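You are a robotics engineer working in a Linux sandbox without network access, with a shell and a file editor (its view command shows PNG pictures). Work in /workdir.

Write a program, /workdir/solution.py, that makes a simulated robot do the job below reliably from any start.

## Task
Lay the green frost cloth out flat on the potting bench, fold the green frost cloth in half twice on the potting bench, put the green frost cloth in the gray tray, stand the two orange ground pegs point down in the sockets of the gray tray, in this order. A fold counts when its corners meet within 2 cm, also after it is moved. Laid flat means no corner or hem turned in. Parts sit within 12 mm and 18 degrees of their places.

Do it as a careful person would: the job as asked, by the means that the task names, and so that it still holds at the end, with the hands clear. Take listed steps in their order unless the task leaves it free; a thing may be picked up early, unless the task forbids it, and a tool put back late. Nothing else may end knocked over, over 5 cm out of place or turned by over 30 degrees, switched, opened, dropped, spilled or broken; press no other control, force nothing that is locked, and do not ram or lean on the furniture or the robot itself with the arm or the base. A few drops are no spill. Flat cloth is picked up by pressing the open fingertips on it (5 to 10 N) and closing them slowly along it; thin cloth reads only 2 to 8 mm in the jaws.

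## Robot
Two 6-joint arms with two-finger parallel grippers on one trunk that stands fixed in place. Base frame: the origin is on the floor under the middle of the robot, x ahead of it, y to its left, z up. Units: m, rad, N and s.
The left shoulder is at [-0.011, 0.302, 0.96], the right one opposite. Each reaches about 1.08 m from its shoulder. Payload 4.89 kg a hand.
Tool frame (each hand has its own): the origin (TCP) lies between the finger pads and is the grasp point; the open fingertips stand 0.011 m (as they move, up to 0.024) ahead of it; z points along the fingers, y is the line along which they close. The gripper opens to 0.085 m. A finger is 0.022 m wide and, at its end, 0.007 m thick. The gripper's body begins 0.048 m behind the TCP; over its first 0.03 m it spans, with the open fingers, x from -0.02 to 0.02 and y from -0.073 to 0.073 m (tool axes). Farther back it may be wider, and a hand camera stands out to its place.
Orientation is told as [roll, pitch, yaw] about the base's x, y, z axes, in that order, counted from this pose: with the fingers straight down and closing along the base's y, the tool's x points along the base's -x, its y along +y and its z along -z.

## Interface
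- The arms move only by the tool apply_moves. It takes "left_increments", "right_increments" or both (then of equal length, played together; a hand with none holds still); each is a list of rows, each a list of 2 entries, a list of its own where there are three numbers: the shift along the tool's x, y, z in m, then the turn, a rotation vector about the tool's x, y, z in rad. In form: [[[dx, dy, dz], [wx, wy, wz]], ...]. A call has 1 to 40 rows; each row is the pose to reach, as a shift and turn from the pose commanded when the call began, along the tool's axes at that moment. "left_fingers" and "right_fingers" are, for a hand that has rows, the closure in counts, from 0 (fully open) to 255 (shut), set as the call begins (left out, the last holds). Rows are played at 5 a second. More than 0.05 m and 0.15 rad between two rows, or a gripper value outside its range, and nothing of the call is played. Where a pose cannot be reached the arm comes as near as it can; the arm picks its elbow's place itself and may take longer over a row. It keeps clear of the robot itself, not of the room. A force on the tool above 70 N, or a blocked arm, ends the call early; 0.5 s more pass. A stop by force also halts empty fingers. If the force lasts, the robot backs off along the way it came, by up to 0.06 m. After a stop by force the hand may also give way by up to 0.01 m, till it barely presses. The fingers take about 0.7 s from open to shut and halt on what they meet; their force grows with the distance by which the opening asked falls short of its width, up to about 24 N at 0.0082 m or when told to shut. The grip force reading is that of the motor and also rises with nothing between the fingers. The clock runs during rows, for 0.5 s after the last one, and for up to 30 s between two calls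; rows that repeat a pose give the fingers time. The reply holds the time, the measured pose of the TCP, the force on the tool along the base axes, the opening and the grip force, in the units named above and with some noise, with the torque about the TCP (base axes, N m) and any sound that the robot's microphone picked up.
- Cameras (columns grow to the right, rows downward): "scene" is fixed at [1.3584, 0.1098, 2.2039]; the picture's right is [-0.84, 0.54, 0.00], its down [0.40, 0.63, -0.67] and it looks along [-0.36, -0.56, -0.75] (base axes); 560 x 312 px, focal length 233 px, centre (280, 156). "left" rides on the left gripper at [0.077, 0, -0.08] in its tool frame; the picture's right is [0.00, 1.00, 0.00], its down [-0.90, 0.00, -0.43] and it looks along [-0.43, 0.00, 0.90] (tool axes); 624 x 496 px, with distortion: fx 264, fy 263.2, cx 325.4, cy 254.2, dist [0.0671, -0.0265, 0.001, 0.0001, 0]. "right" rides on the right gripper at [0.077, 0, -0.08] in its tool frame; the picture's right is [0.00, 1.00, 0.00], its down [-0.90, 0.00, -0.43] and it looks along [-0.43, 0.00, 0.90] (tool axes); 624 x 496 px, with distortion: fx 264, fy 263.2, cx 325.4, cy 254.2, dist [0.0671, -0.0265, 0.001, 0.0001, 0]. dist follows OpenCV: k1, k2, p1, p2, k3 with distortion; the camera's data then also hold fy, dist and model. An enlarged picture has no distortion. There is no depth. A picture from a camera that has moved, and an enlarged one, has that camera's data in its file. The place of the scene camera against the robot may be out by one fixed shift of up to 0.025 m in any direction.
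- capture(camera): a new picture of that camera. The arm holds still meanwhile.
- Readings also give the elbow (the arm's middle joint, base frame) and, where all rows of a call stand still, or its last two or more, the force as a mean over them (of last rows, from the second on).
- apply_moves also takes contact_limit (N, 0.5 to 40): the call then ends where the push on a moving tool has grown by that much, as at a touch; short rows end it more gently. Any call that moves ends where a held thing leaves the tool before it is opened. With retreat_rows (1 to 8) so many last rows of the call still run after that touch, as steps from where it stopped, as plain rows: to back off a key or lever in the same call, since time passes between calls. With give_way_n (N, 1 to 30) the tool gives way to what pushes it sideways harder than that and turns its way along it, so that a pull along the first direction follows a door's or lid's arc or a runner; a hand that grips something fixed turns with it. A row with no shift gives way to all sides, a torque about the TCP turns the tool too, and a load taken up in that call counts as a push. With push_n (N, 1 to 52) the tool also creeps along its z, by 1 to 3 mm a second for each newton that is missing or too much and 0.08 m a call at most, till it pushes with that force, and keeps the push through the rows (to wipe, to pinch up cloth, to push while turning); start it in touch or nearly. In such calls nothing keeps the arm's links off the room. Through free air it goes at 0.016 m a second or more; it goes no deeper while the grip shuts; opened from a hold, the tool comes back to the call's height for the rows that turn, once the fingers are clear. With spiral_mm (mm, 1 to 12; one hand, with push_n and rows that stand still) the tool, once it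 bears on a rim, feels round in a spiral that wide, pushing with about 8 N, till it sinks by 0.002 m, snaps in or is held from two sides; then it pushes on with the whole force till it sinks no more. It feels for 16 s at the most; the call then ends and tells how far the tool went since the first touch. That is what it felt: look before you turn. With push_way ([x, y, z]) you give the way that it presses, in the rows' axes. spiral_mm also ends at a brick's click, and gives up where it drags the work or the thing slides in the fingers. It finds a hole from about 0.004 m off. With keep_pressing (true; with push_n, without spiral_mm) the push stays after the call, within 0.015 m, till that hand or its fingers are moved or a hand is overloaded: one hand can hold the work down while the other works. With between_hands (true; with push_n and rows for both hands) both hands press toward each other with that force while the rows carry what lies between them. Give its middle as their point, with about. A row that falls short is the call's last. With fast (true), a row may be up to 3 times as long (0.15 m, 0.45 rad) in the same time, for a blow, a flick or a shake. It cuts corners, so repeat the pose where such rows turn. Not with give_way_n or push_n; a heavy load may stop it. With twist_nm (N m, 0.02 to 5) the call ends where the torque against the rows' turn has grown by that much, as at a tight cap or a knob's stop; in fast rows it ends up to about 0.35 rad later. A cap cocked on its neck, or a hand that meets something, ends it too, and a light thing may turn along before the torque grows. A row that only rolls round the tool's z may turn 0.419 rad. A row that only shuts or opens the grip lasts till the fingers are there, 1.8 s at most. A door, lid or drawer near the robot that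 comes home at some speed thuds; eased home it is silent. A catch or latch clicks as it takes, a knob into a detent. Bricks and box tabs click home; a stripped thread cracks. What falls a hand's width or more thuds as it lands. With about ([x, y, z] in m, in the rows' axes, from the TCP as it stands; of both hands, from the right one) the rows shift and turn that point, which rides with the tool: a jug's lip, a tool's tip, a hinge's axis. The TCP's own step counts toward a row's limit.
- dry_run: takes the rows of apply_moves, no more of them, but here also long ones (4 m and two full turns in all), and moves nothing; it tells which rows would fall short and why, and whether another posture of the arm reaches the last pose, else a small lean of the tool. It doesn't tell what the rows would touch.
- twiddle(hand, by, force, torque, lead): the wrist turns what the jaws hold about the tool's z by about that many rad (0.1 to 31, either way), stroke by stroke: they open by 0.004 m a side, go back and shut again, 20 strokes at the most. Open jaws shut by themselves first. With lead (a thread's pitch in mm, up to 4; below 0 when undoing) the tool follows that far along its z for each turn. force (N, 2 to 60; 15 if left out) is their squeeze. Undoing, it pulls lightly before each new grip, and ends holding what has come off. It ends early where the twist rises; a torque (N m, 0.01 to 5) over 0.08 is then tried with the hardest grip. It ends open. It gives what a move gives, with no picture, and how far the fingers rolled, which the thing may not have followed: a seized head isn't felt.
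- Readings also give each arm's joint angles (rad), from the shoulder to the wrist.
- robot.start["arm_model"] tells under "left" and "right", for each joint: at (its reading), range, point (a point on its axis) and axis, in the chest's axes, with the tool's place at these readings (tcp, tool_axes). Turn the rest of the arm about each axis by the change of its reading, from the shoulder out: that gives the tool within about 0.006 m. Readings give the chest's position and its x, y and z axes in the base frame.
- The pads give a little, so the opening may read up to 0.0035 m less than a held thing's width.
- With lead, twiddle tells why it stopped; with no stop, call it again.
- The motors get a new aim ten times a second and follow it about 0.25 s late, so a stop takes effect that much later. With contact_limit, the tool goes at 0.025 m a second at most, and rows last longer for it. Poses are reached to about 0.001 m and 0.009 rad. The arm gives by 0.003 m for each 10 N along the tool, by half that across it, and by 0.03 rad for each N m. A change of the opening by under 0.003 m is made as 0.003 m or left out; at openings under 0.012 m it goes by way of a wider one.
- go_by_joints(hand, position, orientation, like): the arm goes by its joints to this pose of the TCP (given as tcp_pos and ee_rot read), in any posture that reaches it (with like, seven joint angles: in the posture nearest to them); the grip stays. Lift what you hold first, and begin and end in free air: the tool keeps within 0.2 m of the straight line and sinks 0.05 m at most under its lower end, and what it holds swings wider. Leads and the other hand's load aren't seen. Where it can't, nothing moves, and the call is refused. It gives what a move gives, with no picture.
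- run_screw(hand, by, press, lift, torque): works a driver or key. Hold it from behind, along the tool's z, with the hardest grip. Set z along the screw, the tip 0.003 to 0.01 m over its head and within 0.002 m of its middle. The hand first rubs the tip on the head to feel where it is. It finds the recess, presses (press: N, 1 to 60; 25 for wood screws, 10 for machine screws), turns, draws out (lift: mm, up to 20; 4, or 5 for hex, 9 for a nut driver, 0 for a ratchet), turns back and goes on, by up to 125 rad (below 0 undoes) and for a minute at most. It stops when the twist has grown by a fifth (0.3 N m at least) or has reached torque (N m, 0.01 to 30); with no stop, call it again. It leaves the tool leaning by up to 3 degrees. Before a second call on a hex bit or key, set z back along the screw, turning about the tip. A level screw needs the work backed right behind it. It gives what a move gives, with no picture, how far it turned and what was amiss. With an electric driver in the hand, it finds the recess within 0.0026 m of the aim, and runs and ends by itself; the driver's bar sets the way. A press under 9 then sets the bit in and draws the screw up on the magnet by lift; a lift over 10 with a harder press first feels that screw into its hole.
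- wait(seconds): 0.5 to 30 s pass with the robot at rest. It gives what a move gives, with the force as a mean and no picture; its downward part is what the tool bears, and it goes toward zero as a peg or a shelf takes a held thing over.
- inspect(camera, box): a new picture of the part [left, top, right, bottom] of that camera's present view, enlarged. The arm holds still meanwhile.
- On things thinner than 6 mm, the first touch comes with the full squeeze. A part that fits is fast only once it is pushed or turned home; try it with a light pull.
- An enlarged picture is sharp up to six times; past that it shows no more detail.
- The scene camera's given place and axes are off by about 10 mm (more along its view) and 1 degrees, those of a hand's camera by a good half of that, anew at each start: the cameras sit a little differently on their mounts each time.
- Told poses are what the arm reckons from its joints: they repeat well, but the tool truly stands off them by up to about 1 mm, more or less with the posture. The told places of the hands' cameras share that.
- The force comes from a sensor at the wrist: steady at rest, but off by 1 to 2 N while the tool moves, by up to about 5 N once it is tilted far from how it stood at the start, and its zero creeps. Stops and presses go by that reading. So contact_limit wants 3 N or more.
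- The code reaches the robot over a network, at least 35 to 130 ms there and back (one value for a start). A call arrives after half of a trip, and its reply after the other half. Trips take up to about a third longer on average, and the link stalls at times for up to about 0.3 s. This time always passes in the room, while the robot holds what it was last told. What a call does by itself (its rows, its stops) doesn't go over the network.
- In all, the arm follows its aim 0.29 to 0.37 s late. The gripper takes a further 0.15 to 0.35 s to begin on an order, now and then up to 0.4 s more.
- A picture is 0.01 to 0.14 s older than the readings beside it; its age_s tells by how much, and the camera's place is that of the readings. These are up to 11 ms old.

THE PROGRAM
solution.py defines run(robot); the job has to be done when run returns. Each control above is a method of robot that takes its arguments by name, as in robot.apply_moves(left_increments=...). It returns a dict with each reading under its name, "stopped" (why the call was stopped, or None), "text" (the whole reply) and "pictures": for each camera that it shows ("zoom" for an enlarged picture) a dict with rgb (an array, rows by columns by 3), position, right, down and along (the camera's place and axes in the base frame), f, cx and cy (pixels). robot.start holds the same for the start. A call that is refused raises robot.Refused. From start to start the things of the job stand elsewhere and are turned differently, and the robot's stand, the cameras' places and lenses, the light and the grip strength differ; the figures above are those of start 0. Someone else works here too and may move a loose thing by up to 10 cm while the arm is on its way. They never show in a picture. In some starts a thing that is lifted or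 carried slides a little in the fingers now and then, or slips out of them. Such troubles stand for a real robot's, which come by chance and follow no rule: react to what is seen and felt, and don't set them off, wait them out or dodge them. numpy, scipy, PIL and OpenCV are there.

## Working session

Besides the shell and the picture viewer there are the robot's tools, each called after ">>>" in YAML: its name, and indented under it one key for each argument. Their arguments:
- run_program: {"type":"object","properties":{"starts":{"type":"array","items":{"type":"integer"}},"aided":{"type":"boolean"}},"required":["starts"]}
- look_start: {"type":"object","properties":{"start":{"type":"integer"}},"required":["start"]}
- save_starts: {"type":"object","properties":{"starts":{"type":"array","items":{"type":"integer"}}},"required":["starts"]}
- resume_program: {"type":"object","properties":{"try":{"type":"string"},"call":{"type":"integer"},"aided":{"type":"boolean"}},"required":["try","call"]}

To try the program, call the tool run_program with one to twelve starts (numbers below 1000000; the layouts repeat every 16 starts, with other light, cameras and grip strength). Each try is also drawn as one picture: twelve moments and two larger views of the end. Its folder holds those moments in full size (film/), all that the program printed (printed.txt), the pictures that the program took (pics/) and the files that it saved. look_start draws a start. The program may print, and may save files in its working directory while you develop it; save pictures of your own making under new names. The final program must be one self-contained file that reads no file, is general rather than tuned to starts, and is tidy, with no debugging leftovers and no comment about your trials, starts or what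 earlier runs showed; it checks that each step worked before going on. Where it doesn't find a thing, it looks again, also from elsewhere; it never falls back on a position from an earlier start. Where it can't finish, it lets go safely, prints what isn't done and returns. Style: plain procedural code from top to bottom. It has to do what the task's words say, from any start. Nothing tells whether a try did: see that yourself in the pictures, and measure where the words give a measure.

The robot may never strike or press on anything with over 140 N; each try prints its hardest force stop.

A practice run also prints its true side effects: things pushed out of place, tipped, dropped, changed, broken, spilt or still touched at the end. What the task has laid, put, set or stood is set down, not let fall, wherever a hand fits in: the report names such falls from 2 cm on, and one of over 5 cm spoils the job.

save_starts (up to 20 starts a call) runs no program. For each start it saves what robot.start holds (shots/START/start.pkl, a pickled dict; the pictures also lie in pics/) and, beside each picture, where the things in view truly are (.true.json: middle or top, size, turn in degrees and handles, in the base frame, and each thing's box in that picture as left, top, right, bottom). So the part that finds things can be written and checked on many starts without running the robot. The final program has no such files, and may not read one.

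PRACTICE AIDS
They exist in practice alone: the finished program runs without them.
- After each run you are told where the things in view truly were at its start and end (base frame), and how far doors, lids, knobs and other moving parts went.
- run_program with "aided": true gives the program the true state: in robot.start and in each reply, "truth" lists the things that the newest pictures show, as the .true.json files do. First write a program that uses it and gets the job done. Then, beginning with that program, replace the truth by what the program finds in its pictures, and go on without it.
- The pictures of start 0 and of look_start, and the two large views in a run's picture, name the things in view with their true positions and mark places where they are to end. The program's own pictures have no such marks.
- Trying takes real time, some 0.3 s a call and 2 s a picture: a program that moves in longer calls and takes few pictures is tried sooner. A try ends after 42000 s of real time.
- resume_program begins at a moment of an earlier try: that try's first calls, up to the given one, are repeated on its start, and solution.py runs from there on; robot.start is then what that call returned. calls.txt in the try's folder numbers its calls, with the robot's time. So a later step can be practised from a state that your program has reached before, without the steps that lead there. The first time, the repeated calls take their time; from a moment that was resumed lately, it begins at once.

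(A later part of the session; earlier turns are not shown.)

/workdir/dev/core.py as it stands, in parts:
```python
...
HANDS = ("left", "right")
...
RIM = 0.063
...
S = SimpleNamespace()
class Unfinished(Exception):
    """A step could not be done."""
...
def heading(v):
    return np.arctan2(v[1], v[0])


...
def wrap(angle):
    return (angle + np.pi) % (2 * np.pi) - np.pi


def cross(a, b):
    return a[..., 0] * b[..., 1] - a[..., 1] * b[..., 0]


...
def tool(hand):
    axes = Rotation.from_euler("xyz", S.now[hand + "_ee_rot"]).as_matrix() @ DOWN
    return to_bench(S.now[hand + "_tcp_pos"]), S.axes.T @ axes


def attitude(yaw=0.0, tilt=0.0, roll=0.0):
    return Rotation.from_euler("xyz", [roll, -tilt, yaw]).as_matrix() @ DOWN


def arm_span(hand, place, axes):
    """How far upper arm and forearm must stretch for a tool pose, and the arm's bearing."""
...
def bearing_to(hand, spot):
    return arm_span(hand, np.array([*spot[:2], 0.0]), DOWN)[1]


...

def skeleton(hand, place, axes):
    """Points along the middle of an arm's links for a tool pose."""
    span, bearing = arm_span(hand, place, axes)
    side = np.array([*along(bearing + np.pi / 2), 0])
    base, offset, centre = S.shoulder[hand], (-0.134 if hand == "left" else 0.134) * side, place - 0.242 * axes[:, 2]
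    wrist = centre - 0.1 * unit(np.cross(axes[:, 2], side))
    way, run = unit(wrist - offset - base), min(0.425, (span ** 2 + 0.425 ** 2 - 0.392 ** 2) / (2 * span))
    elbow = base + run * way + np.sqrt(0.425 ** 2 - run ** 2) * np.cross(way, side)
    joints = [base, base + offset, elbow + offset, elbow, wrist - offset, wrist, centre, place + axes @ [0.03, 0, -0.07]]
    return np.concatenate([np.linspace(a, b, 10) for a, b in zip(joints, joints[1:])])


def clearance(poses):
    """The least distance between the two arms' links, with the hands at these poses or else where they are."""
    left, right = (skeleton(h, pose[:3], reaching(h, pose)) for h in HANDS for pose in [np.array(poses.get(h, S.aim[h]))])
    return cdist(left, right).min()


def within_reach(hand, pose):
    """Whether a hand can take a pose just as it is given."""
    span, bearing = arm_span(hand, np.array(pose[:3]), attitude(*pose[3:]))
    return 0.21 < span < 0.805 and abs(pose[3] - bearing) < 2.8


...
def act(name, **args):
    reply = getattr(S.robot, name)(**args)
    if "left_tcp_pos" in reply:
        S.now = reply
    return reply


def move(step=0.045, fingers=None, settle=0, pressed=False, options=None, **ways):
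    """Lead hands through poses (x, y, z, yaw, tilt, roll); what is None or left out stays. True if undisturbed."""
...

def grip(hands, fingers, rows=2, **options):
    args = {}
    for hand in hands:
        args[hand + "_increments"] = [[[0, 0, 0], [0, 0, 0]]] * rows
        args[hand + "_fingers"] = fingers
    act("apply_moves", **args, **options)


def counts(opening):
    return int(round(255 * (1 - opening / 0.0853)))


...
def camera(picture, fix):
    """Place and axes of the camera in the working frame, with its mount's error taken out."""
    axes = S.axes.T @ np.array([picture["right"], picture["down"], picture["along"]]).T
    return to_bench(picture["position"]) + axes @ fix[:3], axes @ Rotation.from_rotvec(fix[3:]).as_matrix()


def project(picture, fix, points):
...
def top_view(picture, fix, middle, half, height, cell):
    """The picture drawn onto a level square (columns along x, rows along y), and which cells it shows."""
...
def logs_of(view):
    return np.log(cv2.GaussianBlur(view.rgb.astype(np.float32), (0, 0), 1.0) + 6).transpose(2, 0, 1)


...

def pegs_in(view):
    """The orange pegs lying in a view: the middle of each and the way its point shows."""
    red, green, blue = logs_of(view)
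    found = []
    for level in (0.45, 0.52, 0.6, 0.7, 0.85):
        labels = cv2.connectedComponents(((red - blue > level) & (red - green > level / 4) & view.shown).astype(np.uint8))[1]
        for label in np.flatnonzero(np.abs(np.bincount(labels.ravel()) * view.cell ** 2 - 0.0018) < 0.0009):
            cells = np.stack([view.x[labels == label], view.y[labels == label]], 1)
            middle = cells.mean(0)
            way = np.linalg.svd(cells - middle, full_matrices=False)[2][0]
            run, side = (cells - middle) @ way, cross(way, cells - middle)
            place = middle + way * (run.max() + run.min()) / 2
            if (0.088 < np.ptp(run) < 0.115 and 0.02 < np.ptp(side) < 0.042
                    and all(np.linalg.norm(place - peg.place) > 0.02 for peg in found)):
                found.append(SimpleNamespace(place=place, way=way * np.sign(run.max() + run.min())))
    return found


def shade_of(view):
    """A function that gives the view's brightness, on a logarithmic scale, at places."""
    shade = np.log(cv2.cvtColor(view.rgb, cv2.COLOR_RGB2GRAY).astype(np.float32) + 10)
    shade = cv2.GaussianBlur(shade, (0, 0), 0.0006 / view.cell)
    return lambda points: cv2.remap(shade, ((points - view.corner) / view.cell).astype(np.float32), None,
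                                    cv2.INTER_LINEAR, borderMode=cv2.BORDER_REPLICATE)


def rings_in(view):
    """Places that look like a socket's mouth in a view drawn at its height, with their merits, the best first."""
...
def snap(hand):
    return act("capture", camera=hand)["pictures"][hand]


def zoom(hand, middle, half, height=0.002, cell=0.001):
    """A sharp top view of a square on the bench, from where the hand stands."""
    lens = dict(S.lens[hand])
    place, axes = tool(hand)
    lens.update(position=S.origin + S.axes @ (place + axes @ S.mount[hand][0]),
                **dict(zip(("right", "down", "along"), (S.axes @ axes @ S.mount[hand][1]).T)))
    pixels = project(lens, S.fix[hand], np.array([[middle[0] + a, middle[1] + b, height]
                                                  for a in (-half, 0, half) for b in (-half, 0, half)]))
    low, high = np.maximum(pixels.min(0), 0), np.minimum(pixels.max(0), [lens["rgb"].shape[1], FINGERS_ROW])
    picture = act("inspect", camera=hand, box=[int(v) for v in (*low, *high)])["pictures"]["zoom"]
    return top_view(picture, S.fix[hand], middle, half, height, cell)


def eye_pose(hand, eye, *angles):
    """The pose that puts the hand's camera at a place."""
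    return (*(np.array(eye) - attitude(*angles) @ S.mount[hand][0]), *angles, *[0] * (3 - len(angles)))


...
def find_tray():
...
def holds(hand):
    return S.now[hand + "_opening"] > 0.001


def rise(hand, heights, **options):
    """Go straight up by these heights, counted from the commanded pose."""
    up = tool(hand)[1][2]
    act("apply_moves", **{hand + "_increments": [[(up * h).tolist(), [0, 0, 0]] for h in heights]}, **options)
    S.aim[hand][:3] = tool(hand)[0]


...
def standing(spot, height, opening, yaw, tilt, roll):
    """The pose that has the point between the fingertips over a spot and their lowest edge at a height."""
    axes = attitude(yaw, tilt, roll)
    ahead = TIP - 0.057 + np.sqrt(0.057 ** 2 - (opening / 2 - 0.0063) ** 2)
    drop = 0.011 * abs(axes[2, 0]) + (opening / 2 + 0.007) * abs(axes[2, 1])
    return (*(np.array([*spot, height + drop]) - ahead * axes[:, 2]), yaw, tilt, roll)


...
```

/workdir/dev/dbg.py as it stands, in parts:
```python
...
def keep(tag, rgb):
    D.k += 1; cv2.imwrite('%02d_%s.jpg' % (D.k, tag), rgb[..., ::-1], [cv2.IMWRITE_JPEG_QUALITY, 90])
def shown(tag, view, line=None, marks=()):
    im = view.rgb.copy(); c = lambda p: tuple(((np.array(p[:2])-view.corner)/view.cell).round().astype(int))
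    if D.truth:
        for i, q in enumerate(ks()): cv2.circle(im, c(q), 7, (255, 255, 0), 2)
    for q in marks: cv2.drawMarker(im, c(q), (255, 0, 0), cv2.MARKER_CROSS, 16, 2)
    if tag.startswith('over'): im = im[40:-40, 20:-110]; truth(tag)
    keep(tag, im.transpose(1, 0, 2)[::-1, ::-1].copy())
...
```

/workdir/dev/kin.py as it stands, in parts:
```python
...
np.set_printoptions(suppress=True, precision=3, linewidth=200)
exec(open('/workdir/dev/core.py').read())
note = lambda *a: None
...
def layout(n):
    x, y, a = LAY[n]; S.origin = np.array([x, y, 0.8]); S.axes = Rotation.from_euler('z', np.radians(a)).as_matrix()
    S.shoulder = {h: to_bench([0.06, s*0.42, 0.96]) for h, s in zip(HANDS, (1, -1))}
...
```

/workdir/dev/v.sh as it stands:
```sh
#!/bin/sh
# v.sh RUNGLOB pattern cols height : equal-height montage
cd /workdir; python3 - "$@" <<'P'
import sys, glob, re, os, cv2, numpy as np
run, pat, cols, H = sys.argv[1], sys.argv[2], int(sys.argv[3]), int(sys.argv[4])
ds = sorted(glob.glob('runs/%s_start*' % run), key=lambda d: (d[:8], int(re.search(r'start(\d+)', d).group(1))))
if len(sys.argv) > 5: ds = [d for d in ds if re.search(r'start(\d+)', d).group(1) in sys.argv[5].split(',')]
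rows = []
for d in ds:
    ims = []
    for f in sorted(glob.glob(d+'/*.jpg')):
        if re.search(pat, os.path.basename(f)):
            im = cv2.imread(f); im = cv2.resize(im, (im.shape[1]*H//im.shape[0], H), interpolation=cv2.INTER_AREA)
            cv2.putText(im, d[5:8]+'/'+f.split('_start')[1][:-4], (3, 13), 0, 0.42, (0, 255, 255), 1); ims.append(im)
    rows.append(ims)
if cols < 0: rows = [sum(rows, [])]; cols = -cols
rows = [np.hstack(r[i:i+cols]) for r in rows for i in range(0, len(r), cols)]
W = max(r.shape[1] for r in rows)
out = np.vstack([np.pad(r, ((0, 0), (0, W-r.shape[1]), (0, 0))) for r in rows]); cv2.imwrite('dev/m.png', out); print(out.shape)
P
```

View /workdir/dev/m.png

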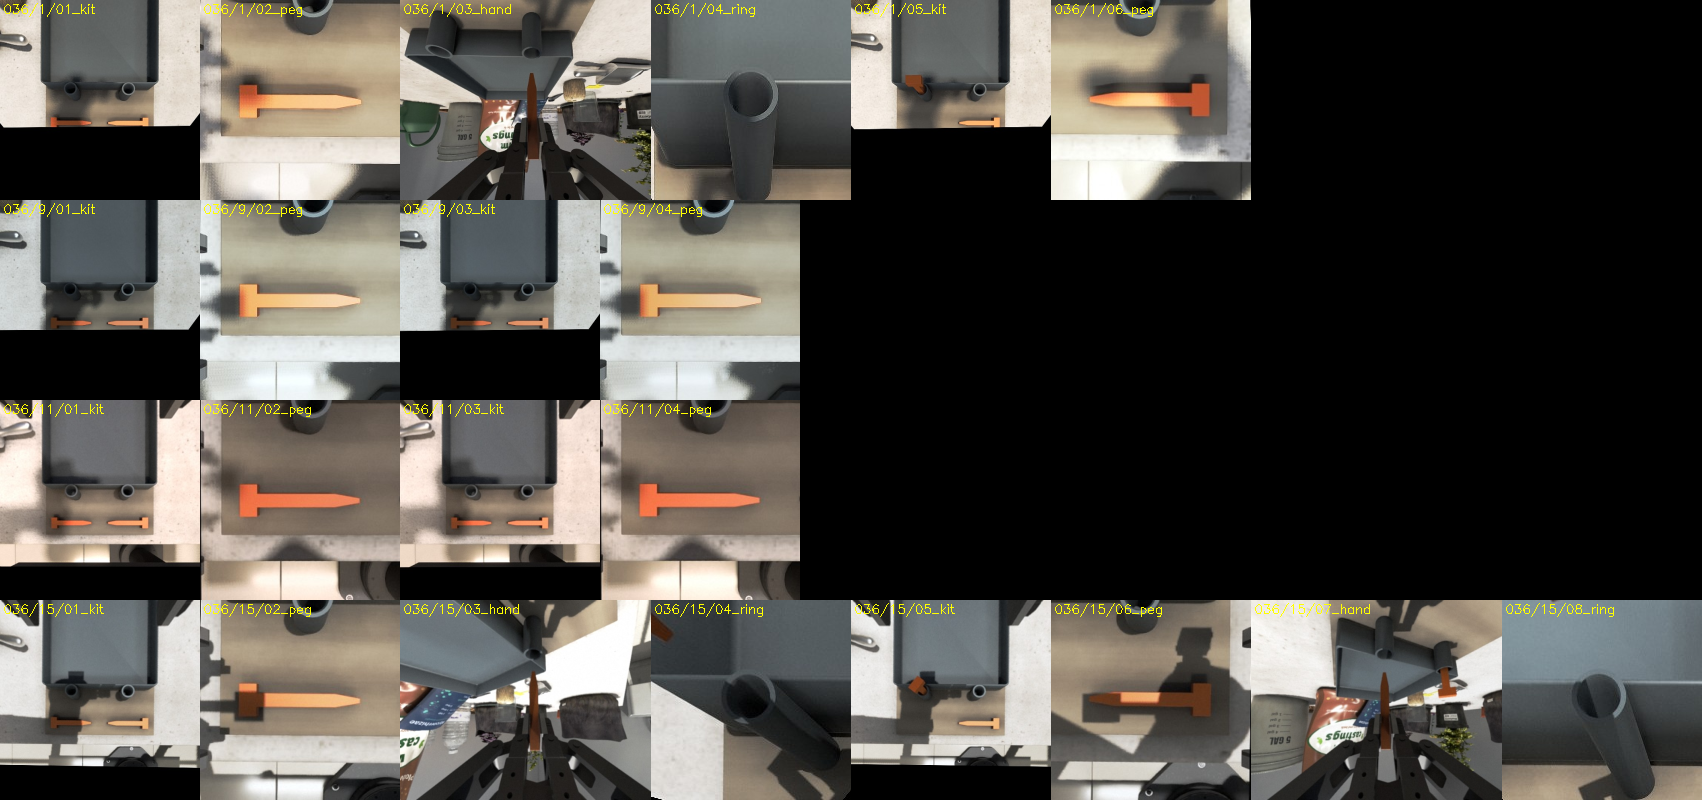

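```bash
cd /workdir
python3 - <<'P'
s = open('dev/core.py').read()
a = s.index('def pegs_in(view):'); b = s.index('def shade_of(')
s = s[:a] + '''def orange_of(view):
    red, green, blue = logs_of(view)
    return np.minimum(red - blue, 3 * (red - green)) * view.shown


def pegs_in(view):
    """The orange pegs lying in a view: the middle of each and the way its point shows."""
    orange, found = orange_of(view), []
    for level in (0.6, 0.52, 0.7, 0.45, 0.85, 0.39, 0.33, 0.27, 1.0, 0.22):
        labels = cv2.connectedComponents((orange > level).astype(np.uint8))[1]
        for label in np.flatnonzero(np.abs(np.bincount(labels.ravel()) * view.cell ** 2 - 0.0018) < 0.0009):
            cells = np.stack([view.x[labels == label], view.y[labels == label]], 1)
            middle = cells.mean(0)
            way = np.linalg.svd(cells - middle, full_matrices=False)[2][0]
            run, side = (cells - middle) @ way, cross(way, cells - middle)
            place = middle + way * (run.max() + run.min()) / 2
            if (0.088 < np.ptp(run) < 0.115 and 0.02 < np.ptp(side) < 0.042
                    and all(np.linalg.norm(place - peg.place) > 0.02 for peg in found)):
                found.append(SimpleNamespace(place=place, way=way * np.sign(run.max() + run.min())))
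    return found


''' + s[b:]
s = s.replace('''def grip(hands, fingers''', '''def can_go(hand, *poses):
    """Whether the robot says that a hand gets through these poses just as they are given."""
    place, axes = tool(hand)
    rows = [[(axes.T @ (pose[:3] - place)).tolist(), Rotation.from_matrix(axes.T @ attitude(*pose[3:])).as_rotvec().tolist()]
            for pose in np.array(poses)]
    return "short" not in S.robot.dry_run(**{hand + "_increments": rows})["text"]


def other(hand):
    return HANDS[hand == "left"]


def parked(hand):
    """A pose for an idle hand, out of the other's way."""
    x, y = S.shoulder[hand][:2]
    spot = (max(x + 0.3, -0.45), max(y + 0.2, 0.3)) if hand == "left" else (max(x + 0.4, -0.25), min(y - 0.08, -0.6))
    return (*spot, 0.36, 0.0, 0.0, 0.0)


def lift(hand, height):
    """The waypoint straight above a hand that is at least so high."""
    return None, None, max(S.aim[hand][2], height)


def park(hand):
    if np.linalg.norm(S.aim[hand] - parked(hand)) > 0.01:
        move(**{hand: [lift(hand, 0.2), parked(hand)]}, fingers=0)


def grip(hands, fingers''')
open('dev/core.py','w').write(s)
P
cat > dev/pegs.py <<'E'


# -------------------------------------------------------------------- pegs

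PEG = 0.096


def peg_grip(hand, peg, height, slant=0.6, skew=0.0):
    """The pose that takes a lying peg just under its head, the fingers slanting toward its point."""
    bearing = bearing_to(hand, peg.place)
    yaw = bearing + np.clip(wrap(heading(-peg.way) + skew - bearing), -2.7, 2.7)
    return standing(peg.place - (PEG / 2 - 0.033) * peg.way, height, 0.014, yaw, -slant, 0.0)


def pick_peg(hand, peg):
    """Look at a peg from close by and grip it; tells where its point is and how it slants in the tool, or None."""
    above = eye_pose(hand, (*peg.place, 0.24), peg_grip(hand, peg, 0.0)[3], -0.25)
    move(**{hand: [lift(hand, 0.15), above]}, fingers=counts(0.036), settle=1)
    view = zoom(hand, peg.place, 0.08, 0.025, 0.0006)
    shown('peg', view)
    peg = min(pegs_in(view), key=lambda p: np.linalg.norm(p.place - peg.place), default=None)
    stances = [(slant, skew) for skew in (0.0, 0.2, -0.2, 0.4, -0.4) for slant in (0.6, 0.5, 0.75)] if peg else []
    stance = next((s for s in stances if within_reach(hand, peg_grip(hand, peg, 0.01, *s))
                   and can_go(hand, *(peg_grip(hand, peg, z, *s) for z in (0.09, 0.01)))), None)
    if stance is None:
        return None
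    move(**{hand: [peg_grip(hand, peg, z, *stance) for z in (0.09, 0.06)]})
    move(**{hand: [peg_grip(hand, peg, -0.01, *stance)]}, step=0.01, options={"contact_limit": 4})
    rise(hand, [0.0025, 0.0025])
    grip([hand], 255)
    note('peg grip', hand, stance, peg.place.round(4), peg.way.round(3), 'level %.4f' % (tool(hand)[0][2] - peg_grip(hand, peg, 0.0, *stance)[2]), S.now[hand + "_opening"])
    rise(hand, [0.01, 0.04, 0.08])
    return stance[0] if 0.008 < S.now[hand + "_opening"] < 0.018 else None


def peg_point(slant):
    """Where the point of a peg that is held at a slant is, in the tool's axes."""
    return np.array([0.004, 0, 0.021]) + 0.064 * np.array([np.cos(slant), 0, np.sin(slant)])


def peg_upright(socket, height, yaw, slant):
    """The pose that has the held peg upright, its point at a height over a socket."""
    return (*(np.array([*socket, height]) - attitude(yaw, np.pi / 2 - slant) @ peg_point(slant)), yaw, np.pi / 2 - slant, 0.0)


def slant_seen(hand, slant):
    """The held peg's slant as the hand's camera shows it, which differs if it has slid round in the fingers."""
    place, axes = tool(hand)
    slants = np.arange(slant - 0.4, 1.7, 0.01)
    points = place + np.array([[peg_point(s) + [0, y, 0] for y in np.linspace(-0.003, 0.003, 7)] for s in slants]) @ axes.T
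    picture = snap(hand); keep('hand', picture['rgb'])
    rgb = cv2.remap(np.ascontiguousarray(picture["rgb"]), project(picture, S.fix[hand], points).astype(np.float32), None, cv2.INTER_LINEAR)
    orange = orange_of(SimpleNamespace(rgb=rgb, shown=1)).max(1)
    seen = slants[np.argmax(orange > max(0.45, (orange[:5].mean() + orange.max()) / 2))]
    note('slant', slant, seen)
    return seen - np.clip(seen - slant, -0.06, 0.06)


def seat_peg(hand, slant, socket):
    """Bring the held peg upright over a socket, lower it till it rests there and let it go."""
    yaws = np.arange(-3, 17) / 10
    spans = np.array([arm_span(hand, np.array(p[:3]), attitude(*p[3:]))[0] for p in (peg_upright(socket, 0.0, y, slant) for y in yaws)])
    yaw = yaws[np.argmin(np.abs(yaws) + 100 * np.maximum(0, np.abs(spans - 0.53) - 0.24))]
    move(**{hand: [lift(hand, 0.2), peg_upright(socket, RIM + 0.08, yaw, slant)]})
    for _ in range(3):
        move(**{hand: [peg_upright(socket, RIM + 0.03, yaw, slant)]}, settle=1)
        if not holds(hand):
            return
        slant = slant_seen(hand, slant)
        rings = [(merit - 3 * np.linalg.norm(place - socket), *place) for place, merit in rings_in(zoom(hand, socket, 0.06, RIM, 0.0006))
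                 if merit > 0.75]
        note('ring', yaw, rings and (np.array(max(rings)[1:]) - socket).round(4))
        socket = np.array(max(rings)[1:]) if rings else socket
        move(**{hand: [peg_upright(socket, RIM + 0.02, yaw, slant)]})
        move(**{hand: [peg_upright(socket, 0.0, yaw, slant)]}, step=0.01, options={"contact_limit": 4})
        place, axes = tool(hand)
        note('seated', (place + axes @ peg_point(slant)).round(4), S.now[hand + "_opening"])
        if (place + axes @ peg_point(slant))[2] < RIM - 0.025:
            break
    grip([hand], counts(0.045))
    move(**{hand: [(*(place - 0.05 * axes[:, 2]),), (None, None, 0.22, None, 0.3)]})


def look_at_kit(sockets, wide):
    """The sockets that are still empty, and the pegs that lie about."""
    park("right")
    middle = np.mean(sockets, axis=0)
    eye, half = ((middle[0] - 0.07, middle[1] - 0.1, 0.55), 0.45) if wide else ((middle[0] - 0.1, middle[1], 0.36), 0.24)
    move(left=[lift("left", 0.2), eye_pose("left", eye, 0.0, -0.1)], fingers=0, settle=1)
    picture = enlarged("left", middle, half, 0.025)
    heads = [orange_of(top_view(picture, S.fix["left"], socket, 0.016, 0.1, 0.001)) for socket in sockets]
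    view = top_view(picture, S.fix["left"], middle, half, 0.025, 0.001); shown('kit', view)
    note('heads', [(head > 0.5).mean().round(2) for head in heads])
    return [socket for socket, head in zip(sockets, heads) if (head > 0.5).mean() < 0.12], pegs_in(view)


def stand_pegs():
    park("right")
    sockets, pegs = find_tray().sockets, True
    for _ in range(9):
        empty, pegs = look_at_kit(sockets, wide=not pegs)
        if not empty:
            return
        if pegs:
            peg = max(pegs, key=lambda p: p.place[1])
            hand = max(HANDS, key=lambda h: (h == "left") + 2 * all(
                arm_span(h, np.array(pose[:3]), attitude(*pose[3:]))[0] < 0.8 and clearance({h: pose, other(h): parked(other(h))}) > 0.2
                for pose in (peg_grip(h, peg, 0.0), peg_grip(h, peg, 0.15))))
            park(other(hand))
            slant = pick_peg(hand, peg)
            if slant is not None:
                seat_peg(hand, slant, empty[0])
    raise Unfinished("the pegs do not both stand in the sockets")
E
python3 - <<'P'
s = open('/workdir/dev/core.py').read()
s = s.replace('''def zoom(hand, middle, half, height=0.002, cell=0.001):
    """A sharp top view of a square on the bench, from where the hand stands."""''', '''def enlarged(hand, middle, half, height):
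    """A sharp picture of a level square, from where the hand stands."""''')
s = s.replace('''    picture = act("inspect", camera=hand, box=[int(v) for v in (*low, *high)])["pictures"]["zoom"]
    return top_view(picture, S.fix[hand], middle, half, height, cell)
''', '''    return act("inspect", camera=hand, box=[int(v) for v in (*low, *high)])["pictures"]["zoom"]


def zoom(hand, middle, half, height=0.002, cell=0.001):
    return top_view(enlarged(hand, middle, half, height), S.fix[hand], middle, half, height, cell)
''')
open('/workdir/dev/core.py','w').write(s)
exec(open('/workdir/dev/kin.py').read().split("def skeleton")[0]); exec(open('/workdir/dev/pegs.py').read())
import glob
for f in sorted(glob.glob('/workdir/runs/03[56]*/*_peg.jpg')):
    im=cv2.imread(f)[...,::-1].copy(); t=np.arange(im.shape[0])*0.0006; x,y=np.meshgrid(t,t)
    v=SimpleNamespace(rgb=im,shown=im.sum(2)>10,cell=0.0006,x=x,y=y)
    print(f[14:],[(p.place.round(3).tolist(),p.way.round(2).tolist()) for p in pegs_in(v)],end='; ')
print()
layout(7)
for sl in (0.5,0.6,0.65,0.75):
    peg=SimpleNamespace(place=np.array([-0.227,0.068]),way=np.array([0,-1.]))
    p=peg_grip('left',peg,0.0025,sl); print(sl, attitude(*p[3:]).T@(np.array([-0.227,0.02,0.007])-p[:3]), peg_point(sl))
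P
```

```text
035_start0/01_peg.jpg [([0.077, 0.078], [-1.0, 0.0])]; 035_start0/03_peg.jpg [([0.085, 0.08], [1.0, 0.0])]; 035_start1/01_peg.jpg [([0.073, 0.079], [-1.0, -0.0])]; 035_start1/02_peg.jpg [([0.074, 0.078], [-1.0, -0.01])]; 035_start10/01_peg.jpg [([0.075, 0.079], [-1.0, 0.0])]; 035_start10/03_peg.jpg [([0.084, 0.081], [1.0, -0.0])]; 035_start11/01_peg.jpg [([0.074, 0.079], [-1.0, 0.0]), ([0.043, 0.141], [0.99, -0.16])]; 035_start11/03_peg.jpg [([0.08, 0.081], [0.57, 0.82])]; 035_start5/01_peg.jpg [([0.077, 0.079], [-1.0, -0.0])]; 035_start5/03_peg.jpg [([0.082, 0.081], [1.0, 0.01])]; 035_start9/01_peg.jpg [([0.075, 0.079], [-1.0, -0.0])]; 035_start9/03_peg.jpg [([0.083, 0.081], [1.0, 0.0])]; 036_start1/02_peg.jpg [([0.078, 0.081], [1.0, -0.01])]; 036_start1/06_peg.jpg [([0.079, 0.079], [-1.0, -0.02])]; 036_start11/02_peg.jpg [([0.079, 0.08], [1.0, 0.0])]; 036_start11/04_peg.jpg [([0.079, 0.08], [1.0, -0.0])]; 036_start15/02_peg.jpg [([0.079, 0.08], [1.0, 0.01])]; 036_start15/06_peg.jpg [([0.079, 0.079], [-1.0, -0.01])]; 036_start9/02_peg.jpg [([0.079, 0.08], [1.0, 0.0])]; 036_start9/04_peg.jpg [([0.079, 0.08], [1.0, 0.0])]; 
0.5 [ 0.055 -0.     0.055] [0.06  0.    0.052]
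0.6 [ 0.051 -0.     0.061] [0.057 0.    0.057]
0.65 [ 0.049 -0.     0.064] [0.055 0.    0.06 ]
0.75 [ 0.044 -0.     0.069] [0.051 0.    0.065]
```

```bash
cd /workdir; sed -i 's/return np.array(\[0.004, 0, 0.021\]) + 0.064 \*/return np.array([-0.007, 0, 0.021]) + 0.071 */' dev/pegs.py; for f in x4 x5 x6 x8 x9; do echo "## $f"; cat dev/$f.py; done; for r in 019 022 024 030 031; do echo $r; tail -4 runs/${r}_start7/log.txt | cut -c1-200; done
```

```text
## x4
def arc(p, q, h, end=0.008, n=10):
    t = np.linspace(0, 1, n+1)[1:]
    return [(*(p + (q-p)*(1-np.cos(np.pi*s))/2), TIP + end + h*np.sin(np.pi*s)) for s in t]
def closeups(tag):
    for h in HANDS: keep(tag+h, act('inspect', camera=h, box=[205, 170, 445, 376])['pictures']['zoom']['rgb'])
    truth(tag)
def run(robot):
    boot(robot); e = exp(); note('exp', e)
    act('inspect', camera='right', box=[100, 50, 500, 318]); K = ks()[:, :2]
    if e in (0, 1):
        depth = (0.05, 0.035)[e]
        H, way = {}, {}
        for h, a, b, side in (('left', 1, 0, unit(K[2]-K[1])), ('right', 2, 3, unit(K[1]-K[2]))):
            p, q = K[a]+0.016*side, K[b]+0.016*side; d = unit(q-p)
            H[h] = hold_at(h, p, d, depth=depth, yaw_near=np.pi/2 if h == 'right' else -np.pi/2)
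            way[h] = arc(p+depth*d, q-depth*d, 0.12)
        move(**{h: [astride(H[h], 0.06, 0.12)] for h in HANDS})
        gather(H); tips('left'); tips('right')
        move(**{h: w[:5] for h, w in way.items()}, step=0.03); scene('a', 0.05, 0.3)
        move(**{h: w[5:] for h, w in way.items()}, step=0.03); scene('c', 0.05, 0.3)
        grip(HANDS, counts(0.06)); truth('open')
        move(**{h: [(None, None, 0.12)] for h in HANDS}); scene('d', 0.05, 0.3)
        move(left=[(-0.2, 0.1, 0.3)]); overview()
    if e == 2:
        depth = 0.05; H = {}
        for h, a, b, side in (('left', 0, 1, unit(K[3]-K[0])), ('right', 3, 2, unit(K[0]-K[3]))):
            H[h] = hold_at(h, K[a]+0.016*side, unit(K[b]-K[a]), depth=depth, yaw_near=np.pi/2 if h == 'right' else -np.pi/2)
        move(**{h: [astride(H[h], 0.06, 0.12)] for h in HANDS})
        gather(H); tips('left'); tips('right')
        def both(*w, **k): move(left=[(x, -0.215, z) for x, z in w], right=[(x, -0.215-0.415, z) for x, z in w], **k)
        both((-0.2, 0.36), (-0.27, 0.36), settle=4); scene('hang', 0.15, 0.35)
        both((-0.22, 0.33), (-0.15, 0.27), (-0.07, 0.17), step=0.03, settle=1); scene('turn', 0.1, 0.3); closeups('turn')
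        K = ks()[:, :2]
        move(left=[(*(K[1]+[0.1, -0.016]), 0.09), (*(K[1]+[depth, -0.016]), 0.034)], right=[(*(K[2]+[0.1, 0.016]), 0.09), (*(K[2]+[depth, 0.016]), 0.034)], step=0.03)
        scene('c', 0.05, 0.3)
        move(**{h: [(S.aim[h][0]-0.025,)] for h in HANDS}, fingers=counts(0.06), settle=1)
        move(**{h: [(None, None, 0.12)] for h in HANDS}); scene('d', 0.05, 0.3)
        move(left=[(-0.2, 0.1, 0.3)]); overview()
## x5
def stroke(hand, a, b, top, yaw=0.0, press=0.001):
    move(**{hand: [tips_at(a, 0.06, yaw, 0), tips_at(a, top+0.006, yaw, 0)]}, fingers=255)
    move(**{hand: [tips_at(a, top-press, yaw, 0)]}, step=0.01); f = S.now[hand+'_force']
    move(**{hand: [tips_at(b, top-press, yaw, 0)]}, step=0.01, pressed=True); note('stroke', f, S.now[hand+'_force'])
    move(**{hand: [tips_at(b, 0.06, yaw, 0)]})
def look(hand, p, half=0.07, tag='z', yaw=0.0):
    move(**{hand: [eye_pose(hand, (p[0]-0.03*np.cos(yaw), p[1]-0.03*np.sin(yaw), 0.2), yaw, -0.1)]}, fingers=0, settle=1)
    v = zoom(hand, p[:2], half, cell=0.0004); shown(tag, v); truth(tag); return v
def outline_corners(line):
    box = cv2.boxPoints(cv2.minAreaRect(line.astype(np.float32))); mid = box.mean(0)
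    return {k: line[np.argmax(line @ np.array(d))] for k, d in dict(nl=(-1, 1), nr=(-1, -1), fl=(1, 1), fr=(1, -1)).items()}
def run(robot):
    boot(robot); e = exp(); note('exp', e)
    act('inspect', camera='right', box=[100, 50, 500, 318]); K = ks()[:, :2]
    look('right', K[3]+[0.03, 0.03])
    move(right=[tips_at(K[3]+[0.085, 0.025], 0.06, 0, 0), tips_at(K[3]+[0.085, 0.025], 0.009, 0, 0)], fingers=255)
    move(right=[tips_at(K[3]+[0.01, 0.005], 0.009, 0, 0)], step=0.015); move(right=[(None, None, 0.1)])
    look('right', K[3]+[0.03, 0.03]); look('right', K[0]+[0.03, -0.03])
    C = outline_corners(overview()); note(C)
    d = np.array([0, -1.0])
    H = {'left': hold_at('left', C['nl']+[0.014, 0], d, 2), 'right': hold_at('right', C['fl']-[0.016, 0], d, 2)}
    H['left'].yaw, H['left'].tilt, H['left'].side = 0.0, 0.15, -1
    H['right'].yaw, H['right'].tilt, H['right'].side = np.pi, 0.15, 1
    move(right=[astride(H['right'], 0.06, 0.15)]); move(left=[astride(H['left'], 0.06, 0.15)])
    gather(H); tips('left'); tips('right'); scene('got', 0.05, 0.3)
    def both(*w, **k): move(**{h: [(None, y, z, None, None, 0) for y, z in w] for h in HANDS}, **k)
    both((-0.2, 0.12), (-0.155, 0.27), step=0.025, settle=1); scene('drag', 0.1, 0.3)
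    for h in HANDS: keep('eye', snap(h)['rgb'])
    K = ks()[:, :2]; y = K[2:, 1].mean()
    both((y+0.22, 0.2), (y+0.12, 0.11), (y+0.05, 0.042), step=0.025, settle=1); scene('c', 0.05, 0.3)
    grip(HANDS, counts(0.05))
    both((y-0.025, 0.042), (y-0.025, 0.15), step=0.02); scene('d', 0.05, 0.3)
    move(left=[(-0.2, 0.1, 0.3, 0, 0, 0)]); overview()
## x6
def run(robot):
    boot(robot); e = exp(); note('exp', e)
    act('inspect', camera='right', box=[100, 50, 500, 318]); K = ks()[:, :2]
    move(left=[(-0.2, 0.35, 0.3, 0, 0, 0)])
    line = overview()
    if e == 0:
        x = (line[:, 0].min()+line[:, 0].max())/2; p = np.array([x, line[np.abs(line[:, 0]-x) < 0.01, 1].max()]); d = np.array([0, -1.0])
        H = hold_at('right', p, d, 4, 0.05); turn = np.pi/2
    if e == 1:
        d = unit([1, 1]); p = line[np.argmin(line @ d)]
        H = hold_at('right', p, d, 4, 0.065, yaw_near=0); turn = -np.pi/4
    move(right=[astride(H, 0.06, 0.12)]); gather({'right': H}); tips('right'); scene('got', 0.05, 0.25)
    move(right=[(*(S.aim['right'][:2]+0.03*d), 0.15, None, 0, 0), (None, None, 0.33)], step=0.03, settle=2); scene('hang', 0.15, 0.25)
    yaw = S.aim['right'][3] + turn
    move(right=[(0.0, -0.2, 0.35, yaw), (0.11, 0, 0.35), (0.11, 0, 0.25)], step=0.035, settle=2); scene2('hang', (0, 0, 0.12), 0.25)
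    move(right=[(0.09, 0, 0.21), (0.02, 0, 0.15), (-0.04, 0, 0.09), (-0.075, 0, 0.05)], step=0.02, settle=1); scene2('laid', (0, 0, 0.05), 0.22)
    move(right=[(-0.095,)], fingers=counts(0.045), settle=1); move(right=[(None, None, 0.15), eye_pose('right', (-0.08, -0.05, 0.35), 0.5, 0)], fingers=0, settle=1)
    shown('tray', zoom('right', (0, 0), 0.17, 0.02, 0.0007)); truth('end'); note(D.truth)
## x8
def outline_corners(line):
    return {k: line[np.argmax(line @ np.array(d))] for k, d in dict(nl=(-1, 1), nr=(-1, -1), fl=(1, 1), fr=(1, -1)).items()}
def arc(p, q, h, y0, y1, end=0.014, n=10):
    return [(*(p + (q-p)*(1-np.cos(np.pi*s))/2), TIP + end + h*np.sin(np.pi*s), y0+(y1-y0)*s, 0, 0) for s in np.linspace(0, 1, n+1)[1:]]
def run(robot):
    boot(robot); e = exp(); note('exp', e)
    C = outline_corners(overview())
    s = 0.45; depth = (0.05, 0.035, 0.05)[e]
    p, q = C['nl']+s*(C['fl']-C['nl']), C['nr']+s*(C['fr']-C['nr']); d = unit(q-p)
    H = hold_at('right', p, d, 2, depth, yaw_near=0.0)
    move(right=[astride(H, 0.06, 0.12)]); gather({'right': H}); tips('right')
    if e == 0:
        move(right=[(None, -0.3, 0.2, None, 0, 0), (None, -0.4, 0.36), (-0.2, -0.42, 0.47), (-0.25, -0.42, 0.47, H.yaw+np.pi/2)], settle=5); scene('hang', 0.2, 0.33)
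        move(right=[(-0.25, None, 0.43), (-0.19, None, 0.385), (-0.11, None, 0.3), (-0.02, None, 0.2)], step=0.025, settle=1); scene('a', 0.08, 0.27)
        keep('eye', snap('right')['rgb']); x = ks()[3][0]
        move(right=[(x+0.2, None, 0.19), (x+0.12, None, 0.11), (x+depth, None, 0.038)], step=0.025, settle=1); scene('c', 0.05, 0.27)
        move(right=[(x+depth-0.03,)], fingers=counts(0.075), settle=2)
    else:
        w = arc(p+depth*d, q-(depth-0.005)*d, 0.15, H.yaw, H.yaw, end=(0, 0.014, 0.035)[e])
        move(right=w, step=0.03, settle=1); scene('c', 0.05, 0.27)
        if e == 1: grip(['right'], counts(0.075), rows=3)
        else:
            grip(['right'], counts(0.085), rows=3); scene('o', 0.05, 0.27)
            move(right=[(None, None, 0.028), (*(q+0.05*d), 0.028)], step=0.02)
    move(right=[(None, None, 0.12)]); overview()
## x9
def outline_corners(line):
    return {k: line[np.argmax(line @ np.array(d))] for k, d in dict(nl=(-1, 1), nr=(-1, -1), fl=(1, 1), fr=(1, -1)).items()}
def swivel(mid, r, a0, a1, y0, shift=(0, 0)):
    at = lambda s, z: standing(mid + s*np.array(shift) + r*along(a0+(a1-a0)*s), z, 0.085, y0+(a1-a0)*s, 0, 0)
    move(right=[at(0, 0.08), at(0, 0.02)], fingers=0); f = np.array(S.now['right_force'])
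    move(right=[at(0, -0.0015)], step=0.012, settle=1); note('F', (S.now['right_force']-f).round(1))
    move(right=[at(s, -0.0015) for s in np.linspace(0, 1, 13)[1:]], step=0.02, pressed=True); note('F', (S.now['right_force']-f).round(1))
    move(right=[at(1, 0.1)])
def run(robot):
    boot(robot); e = exp(); note('exp', e)
    C = outline_corners(overview()); mid = sum(C.values())/4
    swivel(mid, 0.0, 0, np.pi/2, -np.pi/4, (0.03, -0.03)); line = overview(); scene('a', 0.0, 0.35)
    mid = line.mean(0)
    swivel(mid, 0.16, np.pi/2, 0, np.pi/2); overview(); scene('b', 0.0, 0.35)
019
  166 c open 0.46 [[-242,-205,17],[-190,-212,18],[-185,-635,2],[-232,-639,9]]
  168 open open 0.48 [[-240,-204,17],[-191,-232,29],[-193,-623,38],[-232,-640,9]]
  169 d open 0.48 [[-241,-192,3],[-244,-203,22],[-193,-623,38],[-232,-640,9]]
  176 over open 0.48 [[-241,-192,3],[-244,-203,22],[-193,-623,38],[-232,-640,9]]
022
  216 c open 0.26 [[-240,-382,22],[-247,-382,43],[-219,-411,44],[-234,-441,9]]
  220   SHORT {'left': (array([-0.23, -0.46,  0.04]), array([None, np.float64(-0.45768482606104305), 0.15, None, None, 0], dtype=object)), 'right': (array([-0.09, -0.45,  0.04]), array([None, np.float
  220 d open 0.26 [[-238,-393,20],[-241,-421,14],[-219,-433,21],[-234,-441,9]]
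  230 over open 0.26 [[-238,-393,20],[-241,-420,15],[-218,-432,24],[-234,-441,9]]
024
  252 hang open 0.11 [[108,24,261],[91,18,271],[102,-5,264],[115,3,236]]
  257 laid open 0.23 [[-74,23,61],[-84,21,74],[-73,-2,69],[-77,2,38]]
  263 end open 0.25 [[-106,40,44],[-123,38,55],[-107,15,66],[-125,13,34]]
  263 {'name': 'green frost cloth', 'centre': [0.71, 0.21, 0.825], 'corners': [[0.842, 0.175, 0.838], [0.757, 0.321, 0.853], [0.588, 0.238, 0.855], [0.657, 0.079, 0.818]], 'top_z': 0.866, 'own_corners
030
  187 right open 0.0035 {0: [-64, 33, -11], 1: [-77, 14, 2]}
  192 c open 0.23 [[-229,-592,18],[-182,-637,20],[-209,-633,11],[-232,-639,9]]
  194 o open 0.26 [[-223,-668,22],[-201,-662,1],[-213,-634,8],[-233,-641,5]]
  201 over open 0.26 [[-223,-668,21],[-201,-662,1],[-213,-634,8],[-233,-641,5]]
031
  186 F [-0.5  0.4  1.8]
  187 F [4.3 1.8 8.6]
  191 over open 1.0 [[-233,-189,9],[134,-175,1],[146,-628,2],[-228,-638,9]]
  191 b open 1.0 [[-233,-189,9],[134,-175,1],[146,-628,2],[-228,-638,9]]
```

```bash
cd /workdir; ls runs/019_start7/*.jpg runs/020_start7/*.jpg runs/022_start7/*.jpg runs/030_start7/*.jpg | xargs -n1 basename | tr '\n' ' '; dev/v.sh '0[23][02]' '_z|over' -4 400; grep -E "^ +[0-9]+ z " runs/022_start7/log.txt
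```

```text
01_a.jpg 02_c.jpg 03_d.jpg 04_over.jpg 01_a.jpg 02_c.jpg 03_d.jpg 04_over.jpg 01_z.jpg 02_z.jpg 03_z.jpg 04_over.jpg 05_got.jpg 06_drag.jpg 07_eye.jpg 08_eye.jpg 09_c.jpg 10_d.jpg 11_over.jpg 01_over.jpg 02_c.jpg 03_o.jpg 04_over.jpg (3200, 1732, 3)
  178 z open 0.48 [[-241,-192,3],[-244,-203,22],[-193,-623,38],[-232,-640,9]]
  185 z open 0.48 [[-241,-192,3],[-244,-203,22],[-200,-625,37],[-232,-640,9]]
  188 z open 0.48 [[-241,-192,3],[-244,-203,22],[-200,-625,37],[-232,-640,9]]
```

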